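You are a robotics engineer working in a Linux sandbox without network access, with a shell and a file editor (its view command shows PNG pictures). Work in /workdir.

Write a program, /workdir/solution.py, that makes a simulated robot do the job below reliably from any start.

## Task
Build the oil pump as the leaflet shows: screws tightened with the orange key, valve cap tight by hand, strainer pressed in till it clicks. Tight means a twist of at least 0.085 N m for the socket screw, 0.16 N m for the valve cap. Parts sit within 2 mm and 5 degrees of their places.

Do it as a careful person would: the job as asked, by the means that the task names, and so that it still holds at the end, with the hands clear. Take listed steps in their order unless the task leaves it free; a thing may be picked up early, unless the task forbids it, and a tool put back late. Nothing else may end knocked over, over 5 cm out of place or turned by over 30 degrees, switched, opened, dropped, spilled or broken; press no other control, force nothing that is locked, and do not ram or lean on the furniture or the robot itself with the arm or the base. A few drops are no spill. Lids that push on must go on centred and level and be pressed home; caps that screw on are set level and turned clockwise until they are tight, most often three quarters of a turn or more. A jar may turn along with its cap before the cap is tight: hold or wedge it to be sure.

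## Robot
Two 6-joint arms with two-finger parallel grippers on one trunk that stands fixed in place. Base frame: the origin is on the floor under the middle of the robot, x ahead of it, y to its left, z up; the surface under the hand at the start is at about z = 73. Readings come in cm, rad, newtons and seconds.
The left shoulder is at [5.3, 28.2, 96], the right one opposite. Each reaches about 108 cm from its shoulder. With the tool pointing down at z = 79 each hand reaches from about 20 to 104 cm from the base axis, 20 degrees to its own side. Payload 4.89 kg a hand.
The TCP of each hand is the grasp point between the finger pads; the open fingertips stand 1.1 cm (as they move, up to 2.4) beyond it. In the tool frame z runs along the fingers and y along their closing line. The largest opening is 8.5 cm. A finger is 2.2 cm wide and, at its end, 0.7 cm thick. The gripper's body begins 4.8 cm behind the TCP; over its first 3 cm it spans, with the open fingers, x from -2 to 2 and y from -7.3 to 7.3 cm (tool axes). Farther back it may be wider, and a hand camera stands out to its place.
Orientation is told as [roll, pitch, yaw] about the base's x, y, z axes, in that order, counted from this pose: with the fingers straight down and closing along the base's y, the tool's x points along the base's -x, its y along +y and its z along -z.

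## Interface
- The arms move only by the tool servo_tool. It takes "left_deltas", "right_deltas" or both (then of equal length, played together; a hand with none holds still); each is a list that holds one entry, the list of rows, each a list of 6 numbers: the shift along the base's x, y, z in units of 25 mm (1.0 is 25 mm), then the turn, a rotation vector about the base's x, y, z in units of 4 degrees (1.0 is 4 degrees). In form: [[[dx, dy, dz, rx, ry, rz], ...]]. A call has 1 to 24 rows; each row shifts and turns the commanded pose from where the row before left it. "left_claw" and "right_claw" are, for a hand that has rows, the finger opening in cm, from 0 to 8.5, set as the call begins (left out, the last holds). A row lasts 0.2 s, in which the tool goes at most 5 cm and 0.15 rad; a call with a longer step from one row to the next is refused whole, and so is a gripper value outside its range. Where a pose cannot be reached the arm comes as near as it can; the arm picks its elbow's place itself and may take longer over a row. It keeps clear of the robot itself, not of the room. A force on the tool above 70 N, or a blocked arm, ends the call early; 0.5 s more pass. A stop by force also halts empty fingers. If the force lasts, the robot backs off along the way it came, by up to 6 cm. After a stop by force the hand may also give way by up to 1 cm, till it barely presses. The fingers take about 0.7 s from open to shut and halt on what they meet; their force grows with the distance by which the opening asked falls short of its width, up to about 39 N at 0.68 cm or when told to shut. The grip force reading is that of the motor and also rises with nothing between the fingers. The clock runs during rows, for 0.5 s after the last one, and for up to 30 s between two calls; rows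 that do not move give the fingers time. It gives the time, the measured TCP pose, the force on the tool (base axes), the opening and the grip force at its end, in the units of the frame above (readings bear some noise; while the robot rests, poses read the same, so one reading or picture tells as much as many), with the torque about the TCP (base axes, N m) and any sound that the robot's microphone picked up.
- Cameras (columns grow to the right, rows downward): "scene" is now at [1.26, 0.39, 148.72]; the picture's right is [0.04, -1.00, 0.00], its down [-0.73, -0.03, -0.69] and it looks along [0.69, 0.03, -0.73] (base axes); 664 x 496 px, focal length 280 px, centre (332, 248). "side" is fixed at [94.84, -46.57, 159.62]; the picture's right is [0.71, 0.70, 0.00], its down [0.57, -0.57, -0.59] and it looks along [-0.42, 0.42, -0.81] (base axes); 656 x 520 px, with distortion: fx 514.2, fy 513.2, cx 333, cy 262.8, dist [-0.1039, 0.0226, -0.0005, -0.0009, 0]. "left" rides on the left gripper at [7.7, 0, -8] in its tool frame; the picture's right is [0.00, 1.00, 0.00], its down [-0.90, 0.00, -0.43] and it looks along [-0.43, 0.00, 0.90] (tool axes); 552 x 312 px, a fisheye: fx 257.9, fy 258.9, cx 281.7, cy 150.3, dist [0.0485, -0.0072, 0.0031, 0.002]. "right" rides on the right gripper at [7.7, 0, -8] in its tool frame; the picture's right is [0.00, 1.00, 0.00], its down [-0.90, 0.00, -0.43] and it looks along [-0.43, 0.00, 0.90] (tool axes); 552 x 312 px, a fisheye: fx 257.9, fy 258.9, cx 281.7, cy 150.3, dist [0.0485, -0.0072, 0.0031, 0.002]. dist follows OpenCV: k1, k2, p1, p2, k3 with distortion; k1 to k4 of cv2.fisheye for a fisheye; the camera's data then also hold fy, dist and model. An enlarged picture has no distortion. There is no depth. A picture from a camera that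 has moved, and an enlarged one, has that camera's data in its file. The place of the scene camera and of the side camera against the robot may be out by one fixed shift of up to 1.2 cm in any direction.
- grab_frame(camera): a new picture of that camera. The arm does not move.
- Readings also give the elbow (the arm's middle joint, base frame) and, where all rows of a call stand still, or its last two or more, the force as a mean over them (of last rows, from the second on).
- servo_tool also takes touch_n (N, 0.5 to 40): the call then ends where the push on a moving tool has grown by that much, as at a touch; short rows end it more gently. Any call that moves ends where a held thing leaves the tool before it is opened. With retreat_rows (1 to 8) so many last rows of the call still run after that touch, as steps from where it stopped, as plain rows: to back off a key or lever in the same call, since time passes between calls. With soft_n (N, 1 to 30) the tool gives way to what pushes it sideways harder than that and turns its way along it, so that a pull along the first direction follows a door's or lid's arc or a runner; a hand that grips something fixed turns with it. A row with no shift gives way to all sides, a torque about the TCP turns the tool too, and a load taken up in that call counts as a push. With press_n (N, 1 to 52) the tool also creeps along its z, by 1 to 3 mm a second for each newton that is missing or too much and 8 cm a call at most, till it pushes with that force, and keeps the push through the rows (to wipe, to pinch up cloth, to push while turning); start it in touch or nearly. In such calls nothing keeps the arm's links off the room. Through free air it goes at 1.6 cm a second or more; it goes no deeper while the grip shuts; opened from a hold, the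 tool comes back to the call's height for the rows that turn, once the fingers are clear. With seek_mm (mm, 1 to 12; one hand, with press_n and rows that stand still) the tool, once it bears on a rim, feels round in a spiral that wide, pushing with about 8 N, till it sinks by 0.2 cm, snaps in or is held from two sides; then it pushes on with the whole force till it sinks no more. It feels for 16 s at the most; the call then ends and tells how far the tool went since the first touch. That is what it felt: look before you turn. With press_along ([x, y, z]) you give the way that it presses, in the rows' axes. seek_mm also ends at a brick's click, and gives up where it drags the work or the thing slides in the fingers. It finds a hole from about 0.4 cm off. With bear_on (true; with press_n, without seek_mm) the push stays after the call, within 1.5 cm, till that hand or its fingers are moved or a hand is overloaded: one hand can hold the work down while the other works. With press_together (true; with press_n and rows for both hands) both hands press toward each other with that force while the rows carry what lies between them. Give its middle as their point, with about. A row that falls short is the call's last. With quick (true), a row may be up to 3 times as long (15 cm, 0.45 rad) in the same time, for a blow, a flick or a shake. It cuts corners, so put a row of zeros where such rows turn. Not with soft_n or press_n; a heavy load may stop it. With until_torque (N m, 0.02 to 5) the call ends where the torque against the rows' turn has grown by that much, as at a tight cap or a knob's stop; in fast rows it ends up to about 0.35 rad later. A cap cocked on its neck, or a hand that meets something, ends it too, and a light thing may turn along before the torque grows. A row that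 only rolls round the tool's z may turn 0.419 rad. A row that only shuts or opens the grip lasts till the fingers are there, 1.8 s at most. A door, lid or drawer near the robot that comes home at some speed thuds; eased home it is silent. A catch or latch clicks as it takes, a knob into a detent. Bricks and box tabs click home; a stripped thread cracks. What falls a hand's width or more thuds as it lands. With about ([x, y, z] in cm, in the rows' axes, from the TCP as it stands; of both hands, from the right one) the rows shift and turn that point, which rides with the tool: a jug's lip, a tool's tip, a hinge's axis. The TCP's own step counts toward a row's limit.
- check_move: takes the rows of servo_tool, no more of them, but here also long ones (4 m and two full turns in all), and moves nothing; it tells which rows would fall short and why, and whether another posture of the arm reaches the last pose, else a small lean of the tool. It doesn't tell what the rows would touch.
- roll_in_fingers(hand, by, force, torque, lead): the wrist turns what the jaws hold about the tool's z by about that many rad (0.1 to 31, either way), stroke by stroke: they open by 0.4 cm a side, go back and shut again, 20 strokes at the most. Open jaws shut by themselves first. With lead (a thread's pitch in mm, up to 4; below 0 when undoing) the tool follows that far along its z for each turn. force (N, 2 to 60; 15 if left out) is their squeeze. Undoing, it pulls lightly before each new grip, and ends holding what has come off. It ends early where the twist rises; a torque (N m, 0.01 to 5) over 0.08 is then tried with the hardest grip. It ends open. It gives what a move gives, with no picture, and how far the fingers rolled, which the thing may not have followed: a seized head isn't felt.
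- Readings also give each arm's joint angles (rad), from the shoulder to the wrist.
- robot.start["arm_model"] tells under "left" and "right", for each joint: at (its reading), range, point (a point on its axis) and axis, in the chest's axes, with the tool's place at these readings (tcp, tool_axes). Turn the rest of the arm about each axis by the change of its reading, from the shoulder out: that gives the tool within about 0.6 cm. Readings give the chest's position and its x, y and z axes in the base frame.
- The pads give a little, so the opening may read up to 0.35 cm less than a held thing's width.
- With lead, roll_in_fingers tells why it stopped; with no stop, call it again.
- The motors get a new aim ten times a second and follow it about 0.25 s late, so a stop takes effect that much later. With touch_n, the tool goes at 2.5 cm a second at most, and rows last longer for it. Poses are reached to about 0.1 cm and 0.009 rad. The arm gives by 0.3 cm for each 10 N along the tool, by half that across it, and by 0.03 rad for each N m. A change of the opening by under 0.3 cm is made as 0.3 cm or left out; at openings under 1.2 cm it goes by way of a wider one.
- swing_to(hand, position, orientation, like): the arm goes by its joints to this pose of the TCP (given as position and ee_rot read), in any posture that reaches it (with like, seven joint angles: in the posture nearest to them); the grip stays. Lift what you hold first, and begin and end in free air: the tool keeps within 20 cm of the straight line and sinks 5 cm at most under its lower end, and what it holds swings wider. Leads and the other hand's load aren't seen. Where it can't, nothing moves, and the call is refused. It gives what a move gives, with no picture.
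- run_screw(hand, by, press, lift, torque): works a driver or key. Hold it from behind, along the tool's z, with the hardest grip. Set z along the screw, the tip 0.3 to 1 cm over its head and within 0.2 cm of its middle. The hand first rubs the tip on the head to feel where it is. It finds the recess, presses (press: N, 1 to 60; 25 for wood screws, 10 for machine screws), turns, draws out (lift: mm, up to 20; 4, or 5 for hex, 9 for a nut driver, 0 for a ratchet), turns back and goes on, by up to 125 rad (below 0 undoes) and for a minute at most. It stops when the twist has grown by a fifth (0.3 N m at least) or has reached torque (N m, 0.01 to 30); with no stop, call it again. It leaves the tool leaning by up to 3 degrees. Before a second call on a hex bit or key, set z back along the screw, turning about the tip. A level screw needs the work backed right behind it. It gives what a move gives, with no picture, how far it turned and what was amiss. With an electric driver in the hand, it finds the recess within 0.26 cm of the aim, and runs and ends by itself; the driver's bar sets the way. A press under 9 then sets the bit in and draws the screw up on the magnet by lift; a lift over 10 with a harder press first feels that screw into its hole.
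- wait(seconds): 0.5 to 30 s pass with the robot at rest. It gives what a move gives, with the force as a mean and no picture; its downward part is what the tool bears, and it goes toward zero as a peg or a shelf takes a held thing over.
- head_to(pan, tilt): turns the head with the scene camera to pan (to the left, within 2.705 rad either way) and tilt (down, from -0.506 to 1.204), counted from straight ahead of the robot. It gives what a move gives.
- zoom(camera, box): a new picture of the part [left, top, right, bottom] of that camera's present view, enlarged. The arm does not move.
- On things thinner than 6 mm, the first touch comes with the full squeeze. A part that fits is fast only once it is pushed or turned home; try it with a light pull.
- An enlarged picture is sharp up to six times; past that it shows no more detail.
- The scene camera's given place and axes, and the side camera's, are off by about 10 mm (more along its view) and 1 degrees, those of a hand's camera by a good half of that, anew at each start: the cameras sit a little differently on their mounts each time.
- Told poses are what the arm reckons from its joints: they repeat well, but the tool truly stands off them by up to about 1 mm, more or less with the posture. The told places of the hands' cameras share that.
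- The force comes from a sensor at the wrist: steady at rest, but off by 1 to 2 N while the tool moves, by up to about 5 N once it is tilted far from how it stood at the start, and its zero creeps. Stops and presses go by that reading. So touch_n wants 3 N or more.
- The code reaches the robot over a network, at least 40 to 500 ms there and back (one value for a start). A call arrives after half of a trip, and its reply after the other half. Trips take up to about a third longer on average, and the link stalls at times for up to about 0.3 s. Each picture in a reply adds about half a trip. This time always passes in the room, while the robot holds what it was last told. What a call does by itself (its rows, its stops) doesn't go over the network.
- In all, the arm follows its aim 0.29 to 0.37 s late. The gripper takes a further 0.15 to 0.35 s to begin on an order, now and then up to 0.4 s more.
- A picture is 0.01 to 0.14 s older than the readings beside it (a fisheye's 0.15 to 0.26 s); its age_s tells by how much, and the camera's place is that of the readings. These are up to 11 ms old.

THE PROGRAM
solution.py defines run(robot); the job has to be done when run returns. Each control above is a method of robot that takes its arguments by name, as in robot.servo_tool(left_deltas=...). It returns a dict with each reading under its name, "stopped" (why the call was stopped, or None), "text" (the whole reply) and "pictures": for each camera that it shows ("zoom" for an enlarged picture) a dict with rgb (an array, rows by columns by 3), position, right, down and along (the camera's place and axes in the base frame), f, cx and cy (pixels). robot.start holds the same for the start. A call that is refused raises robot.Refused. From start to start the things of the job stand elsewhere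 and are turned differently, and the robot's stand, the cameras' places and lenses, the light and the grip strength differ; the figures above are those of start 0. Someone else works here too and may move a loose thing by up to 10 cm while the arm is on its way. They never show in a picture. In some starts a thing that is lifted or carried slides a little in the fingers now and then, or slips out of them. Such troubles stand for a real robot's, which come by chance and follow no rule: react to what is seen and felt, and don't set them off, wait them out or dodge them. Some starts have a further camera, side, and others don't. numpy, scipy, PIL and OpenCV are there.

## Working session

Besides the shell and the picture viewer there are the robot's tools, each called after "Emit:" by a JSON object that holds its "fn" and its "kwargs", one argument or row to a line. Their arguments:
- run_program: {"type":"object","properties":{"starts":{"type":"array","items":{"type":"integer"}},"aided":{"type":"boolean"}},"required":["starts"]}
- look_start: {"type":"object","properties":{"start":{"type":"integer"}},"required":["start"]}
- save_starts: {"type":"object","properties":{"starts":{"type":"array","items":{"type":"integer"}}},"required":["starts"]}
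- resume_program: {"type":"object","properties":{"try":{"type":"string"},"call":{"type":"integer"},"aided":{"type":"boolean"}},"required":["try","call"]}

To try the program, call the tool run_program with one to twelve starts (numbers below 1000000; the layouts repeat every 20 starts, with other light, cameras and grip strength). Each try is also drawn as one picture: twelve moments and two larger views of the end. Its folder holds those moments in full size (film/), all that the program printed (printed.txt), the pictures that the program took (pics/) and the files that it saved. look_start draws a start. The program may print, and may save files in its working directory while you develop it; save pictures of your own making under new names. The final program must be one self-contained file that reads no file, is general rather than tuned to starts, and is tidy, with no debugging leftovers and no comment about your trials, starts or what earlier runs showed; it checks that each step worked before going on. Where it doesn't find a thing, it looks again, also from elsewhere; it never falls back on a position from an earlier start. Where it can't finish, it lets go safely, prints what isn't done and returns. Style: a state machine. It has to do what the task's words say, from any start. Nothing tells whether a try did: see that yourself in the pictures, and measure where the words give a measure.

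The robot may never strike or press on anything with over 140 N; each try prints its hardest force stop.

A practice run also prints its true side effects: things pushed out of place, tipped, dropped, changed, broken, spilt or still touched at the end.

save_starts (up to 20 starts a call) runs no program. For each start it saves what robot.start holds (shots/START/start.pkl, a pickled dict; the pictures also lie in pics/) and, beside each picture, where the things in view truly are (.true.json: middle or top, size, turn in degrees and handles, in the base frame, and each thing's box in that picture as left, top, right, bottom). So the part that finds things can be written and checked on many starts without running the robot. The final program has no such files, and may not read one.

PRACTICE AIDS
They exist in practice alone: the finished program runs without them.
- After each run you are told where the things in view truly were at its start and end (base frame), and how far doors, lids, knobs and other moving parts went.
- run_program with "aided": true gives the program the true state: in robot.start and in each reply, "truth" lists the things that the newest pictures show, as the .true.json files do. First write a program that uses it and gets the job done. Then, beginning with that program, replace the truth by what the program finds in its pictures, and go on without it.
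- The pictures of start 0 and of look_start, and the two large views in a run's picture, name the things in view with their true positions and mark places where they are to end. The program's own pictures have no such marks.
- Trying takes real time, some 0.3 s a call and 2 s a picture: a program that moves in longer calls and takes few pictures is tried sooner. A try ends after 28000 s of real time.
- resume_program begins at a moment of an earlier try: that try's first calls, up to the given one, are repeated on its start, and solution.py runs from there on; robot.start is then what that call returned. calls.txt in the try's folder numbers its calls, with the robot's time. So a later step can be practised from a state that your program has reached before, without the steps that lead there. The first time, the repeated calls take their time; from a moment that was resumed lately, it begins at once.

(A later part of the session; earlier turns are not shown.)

```bash
cd /workdir && cat src/c_vision.py src/d_arm.py
```

```text
# -------------------------------------------------------------------- vision

# Each stuff's log(red / green) and log(blue / green), counted from the mat's, and how widely these scatter.
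HUES = {'mat': (0, 0, 0.04, 0.04), 'wood': (0.34, -0.23, 0.06, 0.08), 'shade': (0.46, -0.42, 0.07, 0.09),
        'blue': (-0.06, 0.25, 0.06, 0.07), 'steel': (0.14, 0.06, 0.055, 0.1), 'brass': (0.45, -0.95, 0.16, 0.25),
        'green': (-0.4, -0.22, 0.12, 0.1), 'red': (1.1, -0.08, 0.3, 0.13), 'orange': (0.9, -0.78, 0.1, 0.2),
        'yellow': (0.27, -1.25, 0.05, 0.25)}


class View:
    """A picture with the pose and lens of its camera; hand is the gripper that may block it."""

    def __init__(self, rgb, T, f, centre, white, fisheye=None, hand=None):
        self.rgb, self.T, self.f, self.centre = rgb, T, f, np.asarray(centre, float)
        self.white, self.fisheye, self.hand = white, fisheye, hand
        self._tones, self._stuffs = None, None

    @property
    def eye(self):
        return self.T[:3, 3]

    @property
    def tones(self):
        """The picture, smoothed, with the shadows lifted."""
        if self._tones is None:
            self._tones = cv2.GaussianBlur(np.sqrt((self.rgb + np.float32(4)) / np.float32(259)), (0, 0), 0.9)
        return self._tones

    def likeness(self, stuff):
        """For each pixel, how likely it shows this stuff."""
        if self._stuffs is None:
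            logs = np.log((cv2.GaussianBlur(self.rgb.astype(np.float32), (0, 0), 0.9) + 3) / np.float32(self.white))
            red, green, blue = cv2.split(logs)
            odds = {name: (1 + (((red - green - u) / du) ** 2 + ((blue - green - v) / dv) ** 2) / 6) ** -4 / (du * dv) ** 0.5
                    for name, (u, v, du, dv) in HUES.items()}
            total = sum(odds.values())
            share = {name: value / total for name, value in odds.items()}
            share['wood'] += share.pop('shade')
            around = ndimage.percentile_filter(cv2.resize(green, (32, 32), interpolation=cv2.INTER_AREA), 60, 13)
            lighter = green - cv2.resize(around, green.shape[::-1])
            dark, bright = np.clip((-lighter - 0.35) / 0.4, 0, 1), np.clip((lighter - 0.25) / 0.3, 0, 1)
            share['black'] = dark * (share['steel'] + share['blue'] + 0.4 * (share['mat'] + share['wood']))
            share['paper'] = share['steel'] * (green > -0.1)
            share['steel'] *= 1 - 0.6 * dark - 0.6 * bright
            share['grey'] = np.minimum(share['steel'] + share['black'], 1)
            self._stuffs = {name: (255 * value).astype(np.uint8) for name, value in share.items()}
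        return self._stuffs[stuff] / np.float32(255)

    def silhouette(self, bodies):
        """A mask of the pixels that the bodies cover."""
        mask = np.zeros(self.rgb.shape[:2], np.uint8)
        for body in bodies:
            for solid in body.shape.solids:
                points = apply(body.T, solid.surface(0.3 * np.linalg.norm(solid.high - solid.low)))
                points = points[apply(inv(self.T), points)[:, 2] > 1]
                if len(points) > 2:
                    corners = np.clip(self.project(points), -4000, 4000).round().astype(np.int32)
                    cv2.fillConvexPoly(mask, cv2.convexHull(corners), 1)
        return mask

    def corrected(self, error):
        """The same picture, with its camera moved by error in the camera's own frame."""
        view = copy.copy(self)
        view.T = self.T @ error
        return view

    def relative_to(self, T):
        """The same picture, with its camera told in the frame T."""
        hand = self.hand and self.hand.at(inv(T) @ self.hand.T)
        return View(self.rgb, inv(T) @ self.T, self.f, self.centre, self.white, self.fisheye, hand)

    def project(self, points):
        c = apply(inv(self.T), points)
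        if self.fisheye is None:
            flat = c[..., :2] / np.maximum(c[..., 2:], 1e-3)
        else:
            off = np.maximum(np.hypot(c[..., 0], c[..., 1]), 1e-9)
            a = np.arctan2(off, c[..., 2])
            flat = c[..., :2] * (a * np.polyval([*self.fisheye[::-1], 1], a * a) / off)[..., None]
        return flat * self.f + self.centre - 0.5

    def within(self, pixels, border=2):
        height, width = self.rgb.shape[:2]
        return ((pixels >= border) & (pixels < (width - 1 - border, height - 1 - border))).all(-1)

    def shows(self, points, blockers=()):
        """Which points lie in the picture with nothing in front of them."""
        seen = self.within(self.project(points))
        for body in [*blockers, *filter(None, [self.hand])]:
            if seen.any():
                seen[seen] = ~body.hides(points[seen], self.eye, 0.03)
        return seen

    def sample(self, image, pixels):
        pixels = np.clip(pixels, -9, 9999).astype(np.float32)
        return cv2.remap(image, pixels[..., 0], pixels[..., 1], cv2.INTER_LINEAR, borderMode=cv2.BORDER_REPLICATE)

    def outline(self, body, blockers=()):
        """The body's visible edge points and tangents, in its own frame."""
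        points, tangents = body.shape.outline(apply(inv(body.T), self.eye))
        seen = self.shows(apply(body.T, points), blockers)
        return points[seen], tangents[seen]

    def edge_offsets(self, points, tangents, reach):
        """For edge points of a model: how far (cm) the nearest edge of the picture lies across each.

        Returns the offsets, a weight for each, and the directions in space that they are measured along.
        """
        rays = points - self.eye
        across = unit(np.cross(tangents, rays))
        pixels = self.project(points)
        along = unit(self.project(points + 0.01 * tangents) - pixels)
        normal = along[:, ::-1] * (1, -1)
        scale = ((self.project(points + 0.01 * across) - pixels) * normal).sum(1) / 0.01
        span = int(np.clip(reach * np.median(np.abs(scale)), 2.5, 60)) + 3
        steps = np.arange(-span, span + 1)
        line = pixels[:, None] + normal[:, None] * steps[:, None]
        before, on, after = (self.sample(self.tones, line + k * along[:, None]) for k in (-1.5, 0, 1.5))
        mean = (before + on + after) / 3
        slope = np.linalg.norm(mean[:, 2:] - mean[:, :-2], axis=2) / 2
        sideways = np.linalg.norm(after - before, axis=2)[:, 2:-2] / 3
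        left, mid, right = slope[:, :-2], slope[:, 1:-1], slope[:, 2:]
        quality = (mid >= left) * (mid > right) * (sideways < 0.7 * mid) * mid ** 2 / (mid ** 2 + 0.011 ** 2)
        best = (quality * (1 + 8 * mid) * np.exp(-(steps[2:-2] / (span - 2)) ** 2 * 1.5)).argmax(1)
        left, mid, right, quality = (a[np.arange(len(best)), best] for a in (left, mid, right, quality))
        found = steps[2:-2][best] + np.clip(0.5 * (left - right) / np.minimum(left - 2 * mid + right, -1e-9), -0.5, 0.5)
        usable = self.within(pixels) & (np.abs(scale) > 1e-3)
        return found / np.where(usable, scale, 1), quality * usable, across


def robust_step(jacobian, offsets, weights, tolerance, stiffness, pull):
    """The least-squares step that heeds only the offsets that agree, held back by a spring."""
    step = np.zeros(jacobian.shape[1])
    for width in (2.0, 1.4, 1.0):
        w = weights / (1 + ((offsets - jacobian @ step) / (width * tolerance)) ** 2) ** 2 / (3 * tolerance) ** 2
        step = np.linalg.solve((jacobian.T * w) @ jacobian + stiffness, (jacobian.T * w) @ offsets + pull)
    return step


def reaches(first, last=0.05):
    """Search widths that narrow from the first to the last."""
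    return [*np.geomspace(first, last, int(np.log(max(first / last, 1)) / np.log(1.4)) + 2), last]


def fit(body, views, slack, blockers=(), give=(1, 1, 1, 0.5, 0.5, 0.5), axes=np.eye(3), about=None):
    """Moves a body till its edges lie on those of the pictures; returns it and the share of edges that agree.

    slack is how far it may be off. give tells, for shifts along and turns about the axes, how far the
    given pose is in doubt.
    """
    about = body.shape.middle if about is None else about
    T, total, outlines = body.T, np.zeros(6), []
    stiffness = np.diag(np.asarray(give, float) ** -2)
    finest = max(0.04, 2.2 * min(np.linalg.norm(v.eye - body.middle) / v.f for v in views))
    agree = 0.0
    for index, reach in enumerate(reaches(max(slack, finest), finest)):
        if index % 3 == 0:
            outlines = [(view, *view.outline(body.at(T), blockers)) for view in views]
        centre, rows = apply(T, about), []
        for view, points, tangents in outlines:
            if len(points):
                points = apply(T, points)
                offsets, weights, across = view.edge_offsets(points, tangents @ T[:3, :3].T, reach)
                rows.append((np.hstack([across @ axes, np.cross(points - centre, across) @ axes]), offsets, weights))
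        if not rows:
            return body, 0.0
        jacobian, offsets, weights = joined(rows)
        step = robust_step(jacobian, offsets, weights, 0.4 * reach, stiffness, -stiffness @ total)
        total += step
        T = moved(turned(T, axes @ step[3:], centre), axes @ step[:3])
        agree = float(np.mean(weights * np.exp(-((offsets - jacobian @ step) / (0.7 * reach)) ** 2)))
    return body.at(T), agree


def calibrate(pump, views, slack, blockers=()):
    """Finds the pump's pose together with the error of the camera's mount; returns both and the agreement."""
    T, error, total = pump.T, np.eye(4), np.zeros(10)
    stiffness = np.diag(np.array([1, 1, 0.15, 0.1, 0.5, 0.5, 0.5, 0.015, 0.015, 0.015]) ** -2.0)
    told, views = views, [view.corrected(error) for view in views]
    outlines = [view.outline(pump, blockers) for view in views]
    for reach in reaches(slack, 0.07) + [0.07] * 2:
        rows = []
        for view, (points, tangents) in zip(views, outlines):
            if not len(points):
                return pump, np.eye(4), 0.0
            points = apply(T, points)
            offsets, weights, across = view.edge_offsets(points, tangents @ T[:3, :3].T, reach)
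            rows.append((np.hstack([across, np.cross(points - T[:3, 3], across)[:, 2:], -across @ view.T[:3, :3],
                                    -np.cross(points - view.eye, across) @ view.T[:3, :3]]), offsets, weights))
        jacobian, offsets, weights = joined(rows)
        step = robust_step(jacobian, offsets, weights, 0.4 * reach, stiffness, -stiffness @ total)
        total += step
        T = moved(turned(T, step[3] * Z, T[:3, 3]), step[:3])
        error = error @ pose(rot(step[7:]), step[4:7])
        for view, first in zip(views, told):
            view.T = first.T @ error
    return pump.at(T), error, float(np.mean(weights * np.exp(-((offsets - jacobian @ step) / 0.05) ** 2)))


# ---------------------------------------------------------------------- arms

HAND_DOWN = np.diag([-1.0, 1.0, -1.0])
FULL_OPEN = 8.5
PAD_HALF_WIDTH = 1.1
SPIN_LIMIT = 2.98


def fingertip(opening):
    """How far the fingertips stand beyond the TCP."""
    return np.sqrt(5.71 ** 2 - (opening / 2 - 0.5) ** 2) - 3.25


_hands = {}


def hand_shape(opening, camera=True):
    """The gripper, with or without its camera, in the tool frame."""
    key = round(opening * 20), camera
    if key not in _hands:
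        half, tip = key[0] / 40, fingertip(key[0] / 20)
        solids = [Post(4.0, -24.0, -7.8), Block((-2.0, 2.0), (-4.2, 4.2), (-7.8, -4.8))]
        solids += [Block((3.5, 9.8), (-2.3, 2.3), (-11.0, -6.6))] * camera
        for inner, outer, wide, z0, z1 in ((0.0, 0.72, PAD_HALF_WIDTH, tip - 3.75, tip),
                                           (0.7, 1.4, 0.8, tip - 3.75, tip - 0.58),
                                           (1.4, 2.0, 0.8, tip - 3.75, tip - 2.4),
                                           (-0.1, 3.3, 1.95, tip - 6.0, tip - 3.7),
                                           (-1.0, 5.6 - 0.6 * half, 1.95, -9.5, tip - 6.0)):
            for sign in (-1, 1):
                solids.append(Block((-wide, wide), sorted((sign * (half + inner), sign * (half + outer))), (z0, z1)))
        _hands[key] = Shape(solids)
    return _hands[key]


@functools.lru_cache(None)
def hand_balls(opening):
    """Balls (centres, radii) that cover the outside of the hand, finely so at the fingertips."""
    pieces = []
    for solid in hand_shape(opening).solids:
        step, radius = (0.3, 0.0) if solid.low[2] > -3.2 else (0.8, 0.15) if solid.low[2] > -10 else (1.6, 0.6)
        points = solid.surface(step)
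        pieces.append((points, np.full(len(points), radius)))
    return joined(pieces)


class Link:
    """The connection to the robot; keeps the newest readings."""

    def __init__(self, robot):
        self.robot, self.readings = robot, dict(robot.start)

    def call(self, control, **arguments):
        try:
            reply = getattr(self.robot, control)(**arguments)
        except self.robot.Refused as refusal:
            raise Setback(f'{control} was refused: {refusal}') from refusal
        self.readings.update(reply)
        return reply

    def play(self, paths, claws=None, rest=0, **options):
        """Leads arms through their lists of tool poses, one pose a row; returns the last reply."""
        rows = {}
        for arm, path in paths.items():
            poses = [arm.pose] + list(path)
            rows[arm] = [[*((b[:3, 3] - a[:3, 3]) / 2.5), *(np.degrees(rotvec(b[:3, :3] @ a[:3, :3].T)) / 4)]
                         for a, b in zip(poses, poses[1:])]
        count = max(map(len, rows.values())) + rest
        for first in range(0, count, 24):
            arguments = dict(options)
            for arm, steps in rows.items():
                padded = steps + [[0.0] * 6] * (count - len(steps))
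                arguments[arm.side + '_deltas'] = [np.array(padded[first:first + 24]).tolist()]
                if first == 0 and (claws or {}).get(arm) is not None:
                    arguments[arm.side + '_claw'] = float(np.clip(claws[arm], 0, FULL_OPEN))
            reply = self.call('servo_tool', **arguments)
            if reply['stopped']:
                break
        return reply


class Arm:
    """One arm: its readings, its kinematics and its camera."""

    def __init__(self, link, side):
        self.link, self.side = link, side
        self.sign = 1 if side == 'left' else -1
        self.mount_error = np.eye(4)
        self.white = np.ones(3)
        self.load = None
        lens = link.robot.start['pictures'][side]
        self.told_mount = inv(self.pose) @ pose(frame(lens['along'], lens['right']), lens['position'])
        model = link.readings['arm_model'][side]
        point, across, tool = np.array(model['point']), np.array(model['axis'][1]), np.array(model['tool_axes'])[:, 2]
        flat = point - np.outer((point - point[0]) @ across, across)
        self.shoulder = point[0] + link.readings['chest position']
        self.upper_arm = np.linalg.norm(flat[3] - flat[1])
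        self.forearm = np.linalg.norm(flat[4] - flat[3])
        self.side_offset = (point[5] - point[0]) @ across
        self.hand_length = (model['tcp'] - point[5]) @ tool
        self.wrist_length = np.linalg.norm(model['tcp'] - self.hand_length * tool - point[5])

    def reading(self, name):
        return np.array(self.link.readings[f'{self.side}_{name}'])

    @property
    def pose(self):
        return pose(Rotation.from_euler('xyz', self.reading('ee_rot')).as_matrix() @ HAND_DOWN, self.reading('position'))

    @property
    def opening(self):
        return float(self.reading('width'))

    @property
    def camera(self):
        """The camera's pose in the tool frame."""
        return self.told_mount @ self.mount_error

    def wrist(self, position, along):
        """The wrist's centre, the normal of the arm's plane and the axis of the middle wrist joint."""
        centre = position - self.hand_length * along
        out = centre - self.shoulder
        pan = np.arctan2(out[1], out[0]) - np.arcsin(np.clip(self.side_offset / np.hypot(*out[:2]), -1, 1))
        across = bearing(pan + np.pi / 2)
        return centre, across, unit(np.cross(along, across))

    def spin(self, T):
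        """The angle of the last joint at this tool pose."""
        forward = self.wrist(T[:3, 3], T[:3, 2])[2]
        return float(np.arctan2(T[:3, 1] @ -forward, T[:3, 0] @ -forward))

    def posed(self, position, along=-Z, spin=0.0):
        """The tool pose with the fingers along a direction and the last joint at an angle."""
        position, along = np.asarray(position, float), unit(along)
        return pose(frame(along, -self.wrist(position, along)[2]) @ rot(-spin * Z), position)

    def links(self, T):
        """Balls (centres, radii) that enclose the forearm and wrist, or None where T is out of reach."""
        centre, across, forward = self.wrist(T[:3, 3], T[:3, 2])
        inner = centre - self.wrist_length * forward
        outer = inner - self.side_offset * across
        span = outer - self.shoulder
        far = np.linalg.norm(span)
        ahead = np.cross(across, Z)
        if (not 22 < far < 0.97 * (self.upper_arm + self.forearm) or span @ ahead < 12 or forward @ ahead < -0.3
                or abs(T[:3, 2] @ across) > 0.93 or abs(self.spin(T)) > SPIN_LIMIT):
            return None
        run = (self.upper_arm ** 2 - self.forearm ** 2 + far ** 2) / (2 * far)
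        elbow = self.shoulder + (run * span + np.sqrt(self.upper_arm ** 2 - run ** 2) * np.cross(span, across)) / far
        centres = np.concatenate([np.linspace(elbow, outer, 8), np.linspace(outer, inner, 4)[1:],
                                  np.linspace(inner, centre, 4)[1:], [centre - 2 * T[:3, 2]]])
        return centres, np.full(len(centres), 6.0)

    def between(self, start, goal, stride=4.2, turn=0.135):
        """Tool poses, a row apart, that lead straight from start to goal without overrunning the last joint."""
        spins = self.spin(start), self.spin(goal)
        swing = angle(start[:3, 2], goal[:3, 2]) + abs(spins[1] - spins[0])
        count = int(max(1, np.linalg.norm(goal[:3, 3] - start[:3, 3]) / stride + 0.999, 0.7 * swing / turn))
        while True:
            path = [self.posed((1 - t) * start[:3, 3] + t * goal[:3, 3], (1 - t) * start[:3, 2] + t * goal[:3, 2],
                               (1 - t) * spins[0] + t * spins[1]) for t in np.arange(1, count + 1) / count]
            largest = max(np.linalg.norm(rotvec(b[:3, :3] @ a[:3, :3].T)) for a, b in zip([start] + path, path))
            if largest <= turn * 1.05 or count > 90:
                return path
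            count = int(count * largest / turn) + 1

    def grip(self, opening, rows=1):
        self.link.play({self: []}, {self: opening}, rest=rows)
        return self.opening

    def picture(self, reply, name):
        picture = reply['pictures'][name]
        told = pose(frame(picture['along'], picture['right']), picture['position'])
        return View(picture['rgb'], told @ self.mount_error, picture['f'], (picture['cx'], picture['cy']),
                    self.white, picture.get('dist'), Body(hand_shape(self.opening, False), self.pose))

    def wide_view(self):
        return self.picture(self.link.call('grab_frame', camera=self.side), self.side)

    def close_view(self, point, radius):
        """An enlarged picture of what lies within the radius of a point."""
        lens = self.link.robot.start['pictures'][self.side]
        whole = View(lens['rgb'], self.pose @ self.camera, lens['f'], (lens['cx'], lens['cy']), self.white, lens['dist'])
        half = float(np.clip(lens['f'] * radius / np.linalg.norm(point - whole.eye), 46, 150))
        height, width = lens['rgb'].shape[:2]
        u, v = np.clip(whole.project(point), half, (width - half, height - half))
        box = [int(u - half), int(v - half), int(u + half), int(v + half)]
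        return self.picture(self.link.call('zoom', camera=self.side, box=box), 'zoom')
```

```bash
cd /workdir && cat src/e_search.py src/f_bench.py
```

```text
# -------------------------------------------------------------------- search

class Patch:
    """The part of a view around a point, resampled so that a shape has a standard size in it."""

    def __init__(self, view, shape, centre, span):
        self.shape, self.eye, self.scale = shape, view.eye, 26 / shape.reach
        self.axes, self.far = frame(centre - view.eye), np.linalg.norm(centre - view.eye)
        self.span = int(span * self.scale) + 1
        self.half = self.span + 42
        line = np.arange(-self.half, self.half + 1) / self.scale
        pixels = view.project(centre + grid(line, line) @ self.axes[:, :2].T)
        blur = max(0.3, 0.6 * np.linalg.norm(pixels[self.half, self.half] - pixels[self.half, self.half + 1]))
        clear = view.within(pixels) & (view.sample(view.silhouette(filter(None, [view.hand])), pixels) == 0)
        self.shown = clear[self.half - 20:self.half + 21, self.half - 20:self.half + 21].mean()

        tones = cv2.GaussianBlur(view.sample(cv2.GaussianBlur(view.tones, (0, 0), blur), pixels), (0, 0), 0.8)
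        down, right = np.gradient(tones, axis=(0, 1))
        power = (down ** 2 + right ** 2).sum(2) + 0.009 ** 2
        maps = {'straight': (down ** 2 - right ** 2).sum(2) / power, 'slanted': 2 * (down * right).sum(2) / power}
        maps.update({s.stuff: view.sample(view.likeness(s.stuff), pixels) for s in shape.solids})
        size = 2 * self.span + 1
        self.windows = {name: sliding_window_view(cv2.GaussianBlur(np.float32(image * clear), (0, 0), 0.7), (size, size))
                        for name, image in maps.items()}

    def place(self, points):
        c = (points - self.eye) @ self.axes
        return c[..., :2] / c[..., 2:] * self.far * self.scale

    def gather(self, name, points):
        index = np.clip(self.place(points).round().astype(int) + 42, 0, 84)
        return self.windows[name][index[:, 0], index[:, 1]]

    def scores(self, axes, middle):
        """How well the shape, turned so, matches at each shift in the picture."""
        if self.shape.round:
            axes = frame(axes[:, 2], self.eye - middle)
        T = pose(axes, middle - axes @ self.shape.middle)
        (points, tangents), patches = self.shape.look((self.eye - middle) @ axes)
        points, tangents = apply(T, points[::2]), tangents[::2] @ axes.T
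        along = self.place(points + 0.01 * tangents) - self.place(points)
        weights = np.linalg.norm(along, axis=1)
        a, b = (along / (weights[:, None] + 1e-9)).T
        edges = (np.tensordot(weights * (b * b - a * a), self.gather('straight', points), 1)
                 - np.tensordot(weights * 2 * a * b, self.gather('slanted', points), 1)) / weights.sum()
        colour = 0.0
        for side, weight in ((0, 1.0), (1, -0.8)):
            samples = [self.gather(name, apply(T, patch[side][::2])) for name, patch in patches.items()]
            colour = colour + weight * np.concatenate(samples).mean(0)
        return edges + 0.6 * colour


def attitudes(shape):
    """The ways in which a part may be turned."""
    if not shape.round:
        return [rot(a * Z) for a in spread(0, 2 * np.pi, 0.2)]
    tilts = np.radians([0, 14, 28, 45, 63, 78, 90, 104, 122, 145, 180])
    return [frame(bearing(a, tilt)) for tilt in tilts for a in spread(0, 2 * np.pi, 0.25 / max(np.sin(tilt), 0.01))]


def scan(shape, views, centre, span, ground=None, turns=None, keep=1):
    """Tries a shape in all attitudes near a point; returns the best as (score, body).

    With the height of the ground given, the shape is taken to rest on it or on something low.
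    """
    patches = [Patch(view, shape, centre, 1.3 * span + 0.4) for view in views if view.within(view.project(centre))]
    patches = [patch for patch in patches if patch.shown > 0.6]
    if not patches:
        return []
    stride = max(0.06 * shape.reach, span / 9)
    line = np.arange(-int(span / stride), int(span / stride) + 1) * stride
    rises = line if ground is None else np.arange(0, 1.8, stride)
    hull, lookups, found = shape.surface(0.5) - shape.middle, {}, []
    for axes in turns or attitudes(shape):
        lift = 0 if ground is None else round((ground - (hull @ axes[2]).min() - centre[2]) / stride)
        if lift not in lookups:
            places = centre + grid(line, line, rises + lift * stride).reshape(-1, 3)
            lookups[lift] = places, [p.place(places).round().astype(int) + p.span + 1 for p in patches]
        places, indices = lookups[lift]
        total = sum(np.pad(patch.scores(axes, centre), 1)[tuple(np.clip(index, 0, 2 * patch.span + 2).T)]
                    for patch, index in zip(patches, indices)) / len(patches)
        found.append((float(total.max()), Body(shape, pose(axes, places[total.argmax()] - axes @ shape.middle))))
    best = []
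    for score, body in sorted(found, key=lambda pair: -pair[0]):
        if len(best) < keep and all(angle(body.axis, other.axis) > 0.5 or not shape.round for _, other in best):
            best.append((score, body))
    return best


def colour_match(body, views, blockers=()):
    """How far the pictures show the body's colours within its outline and other ones around it."""
    sums, counts = np.zeros(2), np.zeros(2)
    for view in views:
        axes = frame(body.axis, view.eye - body.middle) if body.shape.round else body.T[:3, :3]
        T = pose(axes, body.T[:3, 3])
        for stuff, sides in body.shape.look((view.eye - body.middle) @ axes)[1].items():
            for side, points in enumerate(sides):
                points = apply(T, points)
                points = points[view.shows(points, blockers)]
                if len(points):
                    sums[side] += view.sample(view.likeness(stuff), view.project(points)[None]).sum()
                    counts[side] += len(points)
    return float(sums / np.maximum(counts, 1) @ (1, -0.8))


def recognise(shape, views, centre, span, ground=None, turns=None, blockers=()):
    """The best fitting pose of a shape near a point, as (evidence, body)."""
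    found = [(0.0, None)]
    for _, guess in scan(shape, views, centre, span, ground, turns, keep=4):
        body, edges = fit(guess, views, 0.13 * shape.reach, blockers)
        found.append((edges + 0.5 * colour_match(body, views, blockers), body))
    return max(found, key=lambda pair: pair[0])


def blobs(views, stuff, radius, table, known, count):
    """The places on the table where the pictures most agree on a spot of this stuff and size."""
    eye, ground = np.mean([view.eye for view in views], 0), table.high[2]
    low, high = np.maximum(eye - 42, table.low), np.minimum(eye + 42, table.high)
    level = grid(np.arange(low[0], high[0], 0.3), np.arange(low[1], high[1], 0.3), [ground])[:, :, 0]
    spots = []
    for view in views:
        clear = 1 - view.silhouette([*known, *filter(None, [view.hand])])
        size = 0.75 * radius * np.mean(view.f) / (view.eye[2] - ground)
        down, right = np.gradient(cv2.GaussianBlur(view.likeness(stuff) * clear, (0, 0), size))
        (a, b), (_, c) = np.gradient(down), np.gradient(right)
        spots.append((size ** 2 * np.sqrt(np.maximum(a * c - b * b, 0)) * (a < 0), clear))
    heats = []
    rises = np.arange(0.4, 1.5 + 2 * radius, 0.7)
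    for rise in rises:
        total, seen = 0.0, 0.0
        for view, (spot, clear) in zip(views, spots):
            pixels = view.project(level + rise * Z)
            shown = view.within(pixels, 6) * view.sample(clear, pixels)
            total, seen = total + shown * np.sqrt(np.maximum(view.sample(spot, pixels), 0)), seen + shown
        heats.append(total / np.maximum(seen + 0.2, 1.6))
    heat = np.max(heats, 0)
    peaks = np.argwhere((heat == ndimage.maximum_filter(heat, int(2 * (radius + 0.6) / 0.3))) & (heat > 0.1))
    peaks = sorted(map(tuple, peaks), key=lambda peak: -heat[peak])[:count]
    return [level[peak] + rises[np.argmax([h[peak] for h in heats])] * Z for peak in peaks]


def mat_colour(view, ground):
    """The mat's colour in this camera, taken where it does not gleam."""
    pixels = view.project(grid(np.arange(36.0, 85), np.arange(-45.0, 50), [ground])[:, :, 0])
    logs = np.log(view.sample(cv2.GaussianBlur(view.rgb, (0, 0), 1), pixels)[view.within(pixels)] + 3.0)
    red, green, blue = logs.T
    logs = logs[(green > red) & (green > blue) & (2 * green - red - blue < 0.5)]
    return np.exp(np.median(logs[logs[:, 1] < np.median(logs[:, 1])], 0))


class Plan:
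    """The pictures laid on a level plane."""
    STEP = 0.4

    def __init__(self, views, height):
        self.places = grid(np.arange(15, 115, self.STEP), np.arange(-85, 90, self.STEP), [height])[:, :, 0]
        self.layers = []
        for view in views:
            pixels = view.project(self.places)
            shown = view.within(pixels, 8) & (view.sample(view.silhouette([view.hand]), pixels) == 0)
            self.layers.append((view, pixels, shown / np.linalg.norm(self.places - view.eye, axis=-1) ** 4))

    def share(self, stuff):
        total = sum(weight * view.sample(view.likeness(stuff), pixels) for view, pixels, weight in self.layers)
        return np.float32(total / (sum(weight for _, _, weight in self.layers) + 1e-15))

    def slab(self, image, shape, yaws, ground):
        """Lays the shape's first block where the image is brightest under it and darkest around it."""
        block = shape.solids[0]
        line = np.arange(-50, 51) * self.STEP
        found = []
        for yaw in yaws:
            gap = block.distance(grid(line, line, [block.high[2]])[:, :, 0] @ rot(yaw * Z))
            inside, around = gap < 1e-6, (gap > 0.4) & (gap < 2)
            heat = cv2.filter2D(image, -1, np.float32(inside / inside.sum() - 0.6 * around / around.sum()))
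            x, y, _ = self.places[np.unravel_index(heat.argmax(), heat.shape)]
            found.append((float(heat.max()), Body(shape, pose(rot(yaw * Z), (x, y, ground)))))
        return max(found, key=lambda pair: pair[0])


# --------------------------------------------------------------------- bench

TABLE_TOP = 73.0
LEVEL = (1, 1, 0.1, 1e-4, 1e-4, 0.1)


def tilted(yaw=0.0, pitch=0.0, roll=0.0):
    """Tool axes turned so from straight down; a pitch above zero points the fingers back at the robot."""
    return rot(yaw * Z) @ rot(pitch * Y) @ rot(roll * X) @ HAND_DOWN


def raised(body):
    """A board or the pump without the plate that it stands on."""
    return Body(Shape(body.shape.solids[1:]), body.T)


class Bench:
    """Knows what stands where, and gets the arms and their cameras round it."""

    def __init__(self, robot):
        self.link = Link(robot)
        self.left, self.right = self.arms = Arm(self.link, 'left'), Arm(self.link, 'right')
        self.things = {}
        self.leads = np.zeros((0, 3))
        self.table = Block((15, 115), (-85, 90), (TABLE_TOP - 4, TABLE_TOP))

    def other(self, arm):
        return self.right if arm is self.left else self.left

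    # ---- keeping clear

    def gap(self, points, radii, without=()):
        """The least room between the balls and the things on the bench, counted up to 3 cm."""
        least, margin = 3.0, (radii + 3)[:, None]
        for name, body in self.things.items():
            if name not in without:
                local = apply(inv(body.T), points)
                near = ((local > body.shape.low - margin) & (local < body.shape.high + margin)).all(1)
                if near.any():
                    least = min(least, (body.shape.distance(local[near]) - radii[near]).min())
        return float(least)

    def room(self, arm, T, opening=None, without=(), loaded=True, alone=False):
        """The least room that the arm, with what it holds, has at a tool pose."""
        links = arm.links(T)
        if links is None:
            return -np.inf
        points, radii = hand_balls(round(arm.opening if opening is None else opening, 1))
        pieces = [(apply(T, points), radii), links]
        if loaded and arm.load:
            points = apply(T @ arm.load.T, arm.load.shape.surface(0.5))
            pieces.append((points, np.zeros(len(points))))
        points, radii = joined(pieces)
        room = self.gap(points, radii, without)
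        if not alone:
            room = min(room, self.room_between(arm, T, self.other(arm).pose, opening))
        return room

    def room_between(self, arm, T, other_T, opening=None, other_opening=None):
        """The least room between the two arms at these tool poses."""
        other, least = self.other(arm), 3.0
        hands = [round(a.opening if o is None else o, 1) for a, o in ((arm, opening), (other, other_opening))]
        links = arm.links(T), other.links(other_T)
        for balls, hand, hand_T in ((links[0], hands[1], other_T), (links[1], hands[0], T)):
            if balls is not None:
                least = min(least, (hand_shape(hand).distance(apply(inv(hand_T), balls[0])) - balls[1]).min())
        if links[0] is not None and links[1] is not None:
            apart = np.linalg.norm(links[0][0][:, None] - links[1][0], axis=2) - links[0][1][:, None] - links[1][1]
            least = min(least, apart.min())
        if np.linalg.norm(T[:3, 3] - other_T[:3, 3]) < 35:
            points, radii = hand_balls(hands[0])
            least = min(least, (hand_shape(hands[1]).distance(apply(inv(other_T) @ T, points)) - radii).min())
        return float(least)

    # ---- moving

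    def route(self, arm, start, goal, without=()):
        """A clear path from one tool pose to another, or None."""
        ends = [self.room(arm, T, without=without) for T in (start, goal)]
        if ends[1] < 0:
            return None
        top = max(start[2, 3], goal[2, 3])
        ways = [[]]
        for height in (top, top + 4, top + 9, top + 16):
            ways.append([moved(T, (height - T[2, 3]) * Z) for T in (start, goal) if height - T[2, 3] > 0.5])
        for height in (96, 106):
            front = arm.posed((42, (start[1, 3] + goal[1, 3]) / 2, height))
            ways += [[front], [moved(start, 6 * Z), front, moved(goal, 6 * Z)]]

        def needed(T):
            """Little room will do only straight above a tight end."""
            offsets = T[:3, 3] - start[:3, 3], T[:3, 3] - goal[:3, 3]
            return min(1.2, *(min(0.7 * room, room) - 0.05 + 0.3 * np.hypot(*off[:2]) + 0.3 * max(abs(off[2]) - 7, 0)
                              for off, room in zip(offsets, ends)))

        for way in ways:
            stops = [start, *way, goal]
            legs = list(zip(stops, stops[1:]))
            if all(self.room(arm, T, without=without) > needed(T) for a, b in legs for T in arm.between(a, b, 1.5)):
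                return [T for a, b in legs for T in arm.between(a, b) + [b]]
        return None

    def travel(self, arm, goal, opening=None, without=()):
        """Takes the arm through free air to a tool pose, sending the other one aside if it is in the way."""
        if opening is not None and abs(opening - arm.opening) > 0.25:
            arm.grip(opening)
        path = self.route(arm, arm.pose, goal, without)
        other = self.other(arm)
        if path is None and np.linalg.norm(other.pose[:3, 3] - self.resting(other)[:3, 3]) > 2:
            self.follow(other, self.route(other, other.pose, self.resting(other)))
            path = self.route(arm, arm.pose, goal, without)
        self.follow(arm, path)

    def follow(self, arm, path):
        if path is None:
            raise Setback(f'the {arm.side} arm finds no clear way')
        stopped = self.link.play({arm: path})['stopped']
        if stopped:
            raise Setback(f'the {arm.side} arm was stopped: {stopped}')
        if np.linalg.norm(arm.pose[:3, 3] - path[-1][:3, 3]) > 0.6:
            raise Setback(f'the {arm.side} arm fell short')

    def resting(self, arm):
        return arm.posed((40, 30 * arm.sign - 4, 102))

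    def rest(self, arm):
        self.travel(arm, self.resting(arm))

    def creep(self, arm, goal, touch, stride=0.5):
        """Moves straight and slowly to a tool pose; tells whether the tool met something on the way."""
        return bool(self.link.play({arm: arm.between(arm.pose, goal, stride, 0.04)}, touch_n=touch)['stopped'])

    # ---- looking

    def station(self, arm, eye, axes):
        """The tool pose, with these axes, that puts the arm's camera at the eye."""
        return pose(axes, eye - axes @ arm.camera[:3, 3])

    def facing(self, arm, target, distance, axes):
        """The tool pose, with these axes, from which the camera sees the target clear of the fingers."""
        return self.station(arm, target - distance * axes @ arm.camera[:3, :3] @ unit((0, -0.2, 1)), axes)

    def close_looks(self, arm, body, radius):
        """Pictures of a body from three sides."""
        target, blockers = body.middle, [b for b in self.things.values() if b.distance(body.middle) > 0.3]
        points = apply(body.T, body.shape.surface(0.6))
        options = []
        for yaw, pitch, roll in ((0, 0, 0), (0, -0.3, 0), (0, 0, 0.35), (0, -0.3, 0.35), (0.9, 0, 0), (-0.9, 0, 0)):
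            axes = tilted(yaw, pitch, roll)
            for far, (back, aside) in itertools.product((21, 26), ((0.1, 0), (0.55, 0.3), (0.55, -0.3), (0.15, 0.4), (0.15, -0.4))):
                eye = target + far * axes @ unit((back, aside, -1))
                T = self.station(arm, eye, axes)
                if self.room(arm, T, FULL_OPEN, alone=True) > 1.5:
                    hidden = np.mean(np.any([b.hides(points, eye, -0.02) for b in blockers], 0))
                    options.append((T, unit(eye - target), far / 30 + 2 * hidden + 0.3 * (abs(yaw) + abs(pitch) + roll)))
            if len(options) > 13:
                break
        if len(options) < 3:
            raise Setback(f'the {arm.side} camera cannot get near enough')

        def worth(trio):
            a, b, c = (way for _, way, _ in trio)
            return 3 * min(angle(a, b), angle(b, c), angle(a, c), 0.5) - sum(cost for _, _, cost in trio)

        views = []
        for T, _, _ in max(itertools.combinations(options, 3), key=worth):
            self.travel(arm, T, FULL_OPEN)
            views.append(arm.close_view(target, radius))
        return views

    def survey(self, arm, centre):
        """Whole and enlarged pictures of about 50 by 50 cm of the table, from two places."""
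        wide, close = [], []
        for back, inward, pitch in ((2, -3, 0.2), (18, 7, 0)):
            eye = np.array([centre[0] - back, centre[1] - inward * arm.sign, TABLE_TOP + 43])
            options = (self.station(arm, eye - step * np.array([np.sign(eye[0] - 50), np.sign(eye[1]), 0]), tilted(0, pitch))
                       for step in range(0, 30, 3))
            T = next((T for T in options if self.room(arm, T, FULL_OPEN, alone=True) > 2), None)
            if T is not None:
                self.travel(arm, T, FULL_OPEN)
                wide.append(arm.wide_view())
                for x, y in itertools.product((-11, 7), (-12, 12)):
                    close.append(arm.close_view(np.array([centre[0] + x, centre[1] + y, TABLE_TOP]), 15))
        return wide, close

    # ---- getting to know the bench

    def overview(self, back=0):
        """A whole picture of the bench from each hand."""
        goals = {arm: pose(tilted(0, 0.2), (56 - back, 22 * arm.sign, 110)) for arm in self.arms}
        self.link.play({arm: arm.between(arm.pose, goal) for arm, goal in goals.items()},
                       dict.fromkeys(self.arms, FULL_OPEN), rest=1)
        views = [arm.wide_view() for arm in self.arms]
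        for arm, view in zip(self.arms, views):
            arm.white = view.white = mat_colour(view, TABLE_TOP)
        return views

    def chart(self, views):
        """Finds the pump's plate, the boards, the table's edges and the leaflet in whole pictures."""
        plan = Plan(views, TABLE_TOP + 1)
        xs, ys = plan.places[:, 0, 0], plan.places[0, :, 1]
        if 'pump' not in self.things:
            score, pump = plan.slab(plan.share('blue'), PUMP, spread(0, np.pi, 0.06), TABLE_TOP)
            if score < 0.25:
                raise Setback('the pump is not in sight')
            self.things['pump'] = pump
        middle, wood = self.things['pump'].T[1, 3], plan.share('wood')
        for name, shape, sign in (('gear board', GEAR_BOARD, 1), ('cover board', COVER_BOARD, -1)):
            score, self.things[name] = plan.slab(wood * (sign * (ys - middle) > 0), shape,
                                                 spread(-0.4, 0.4, 0.03) - np.pi / 2, TABLE_TOP)
            if score < 0.5:
                raise Setback(f'the {name} is not in sight')
        boards = self.things['cover board'].T[0, 3]

        plan = Plan(views, TABLE_TOP)
        mat = plan.share('mat')
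        across = ys[ndimage.minimum_filter1d(mat[(xs > boards - 30) & (xs < boards - 16)].mean(0), 5) > 0.5]
        along = xs[ndimage.minimum_filter1d(mat[:, np.abs(ys - middle) < 30].mean(1), 5) > 0.5]
        self.table = Block((min(along[0], boards - 35), boards + 38), (min(across[0], middle - 55) - 1, across[-1] + 1),
                           (TABLE_TOP - 4, TABLE_TOP))
        self.things['table'] = Body(Shape([self.table]), pose())
        self.things['wall'] = Body(Shape([Block((-50, 150), (across[-1] + 2, 150), (0, 250))]), pose())
        self.things['back wall'] = Body(Shape([Block((boards + 38, 200), (-150, 150), (0, 250))]), pose())

        paper = plan.share('paper') * (xs > boards + 10)[:, None] * (np.abs(ys - middle) < 50) > 0.5
        paper = ndimage.binary_opening(ndimage.binary_closing(paper, np.ones((1, 9))), np.ones((2, 25)))
        foot = np.argmax(paper.sum(1) * plan.STEP > 25)
        if foot:
            run = np.convolve(paper[foot:foot + 4].any(0), np.ones(int(42 / plan.STEP)), 'same')
            self.things['leaflet'] = Body(LEAFLET, pose(rot(LEAFLET_LEAN * Y), (xs[foot], ys[run == run.max()].mean(), TABLE_TOP)))

    def calibrate(self, arm):
        """Finds how the arm's camera truly sits, and where the pump is, from pictures of the pump."""
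        pump = self.things['pump']
        target, views = apply(pump.T, FACE * Z), []
        for yaw, pitch, roll, far in ((0, 0.1, 0, 25), (-1.1, 0, 0, 21), (0, -0.3, 0, 24), (1.1, 0, 0, 21),
                                      (0, 0.4, 0, 21), (0, 0, -0.35 * arm.sign, 22), (0, 0, 0.3 * arm.sign, 22)):
            options = (self.facing(arm, target, far + more, tilted(yaw, pitch, roll)) for more in (0, 3, 6))
            T = next((T for T in options if self.room(arm, T, FULL_OPEN, alone=True) > 2.5), None)
            if T is not None:
                self.travel(arm, T, FULL_OPEN)
                views.append(arm.close_view(target, 9 if views else 11.5))
        if len(views) < 5:
            raise Setback(f'the {arm.side} camera cannot get round the pump')
        found = []
        for half_turn in (0, np.pi):
            start = pump.at(pump.T @ pose(rot(half_turn * Z)))
            seen, _ = max((fit(start.at(moved(start.T, (x, y, 0))), views[:1], 0.7, give=(1, 1, 1, 0.01, 0.01, 0.1))
                           for x in (-1, 0, 1) for y in (-1, 0, 1)), key=lambda pair: pair[1])
            for share in (0, 0.5, 1):
                guess = seen.at(pose(rot(heading(seen.T) * Z), (*(seen.T[:2, 3] + share * (start.T - seen.T)[:2, 3]), TABLE_TOP)))
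                first = inv(views[0].T) @ guess.T @ inv(seen.T) @ views[0].T
                placed, error, _ = calibrate(guess, [view.corrected(first) for view in views], 1.0)
                placed, rest, agree = calibrate(placed, [view.corrected(first @ error) for view in views], 0.25)
                found.append((agree, placed, first @ error @ rest))
        agree, placed, error = max(found, key=lambda trio: trio[0])
        if agree < 0.5:
            raise Setback(f'the {arm.side} camera does not make out the pump')
        self.things['pump'] = placed
        arm.mount_error = arm.mount_error @ error
        return error
```

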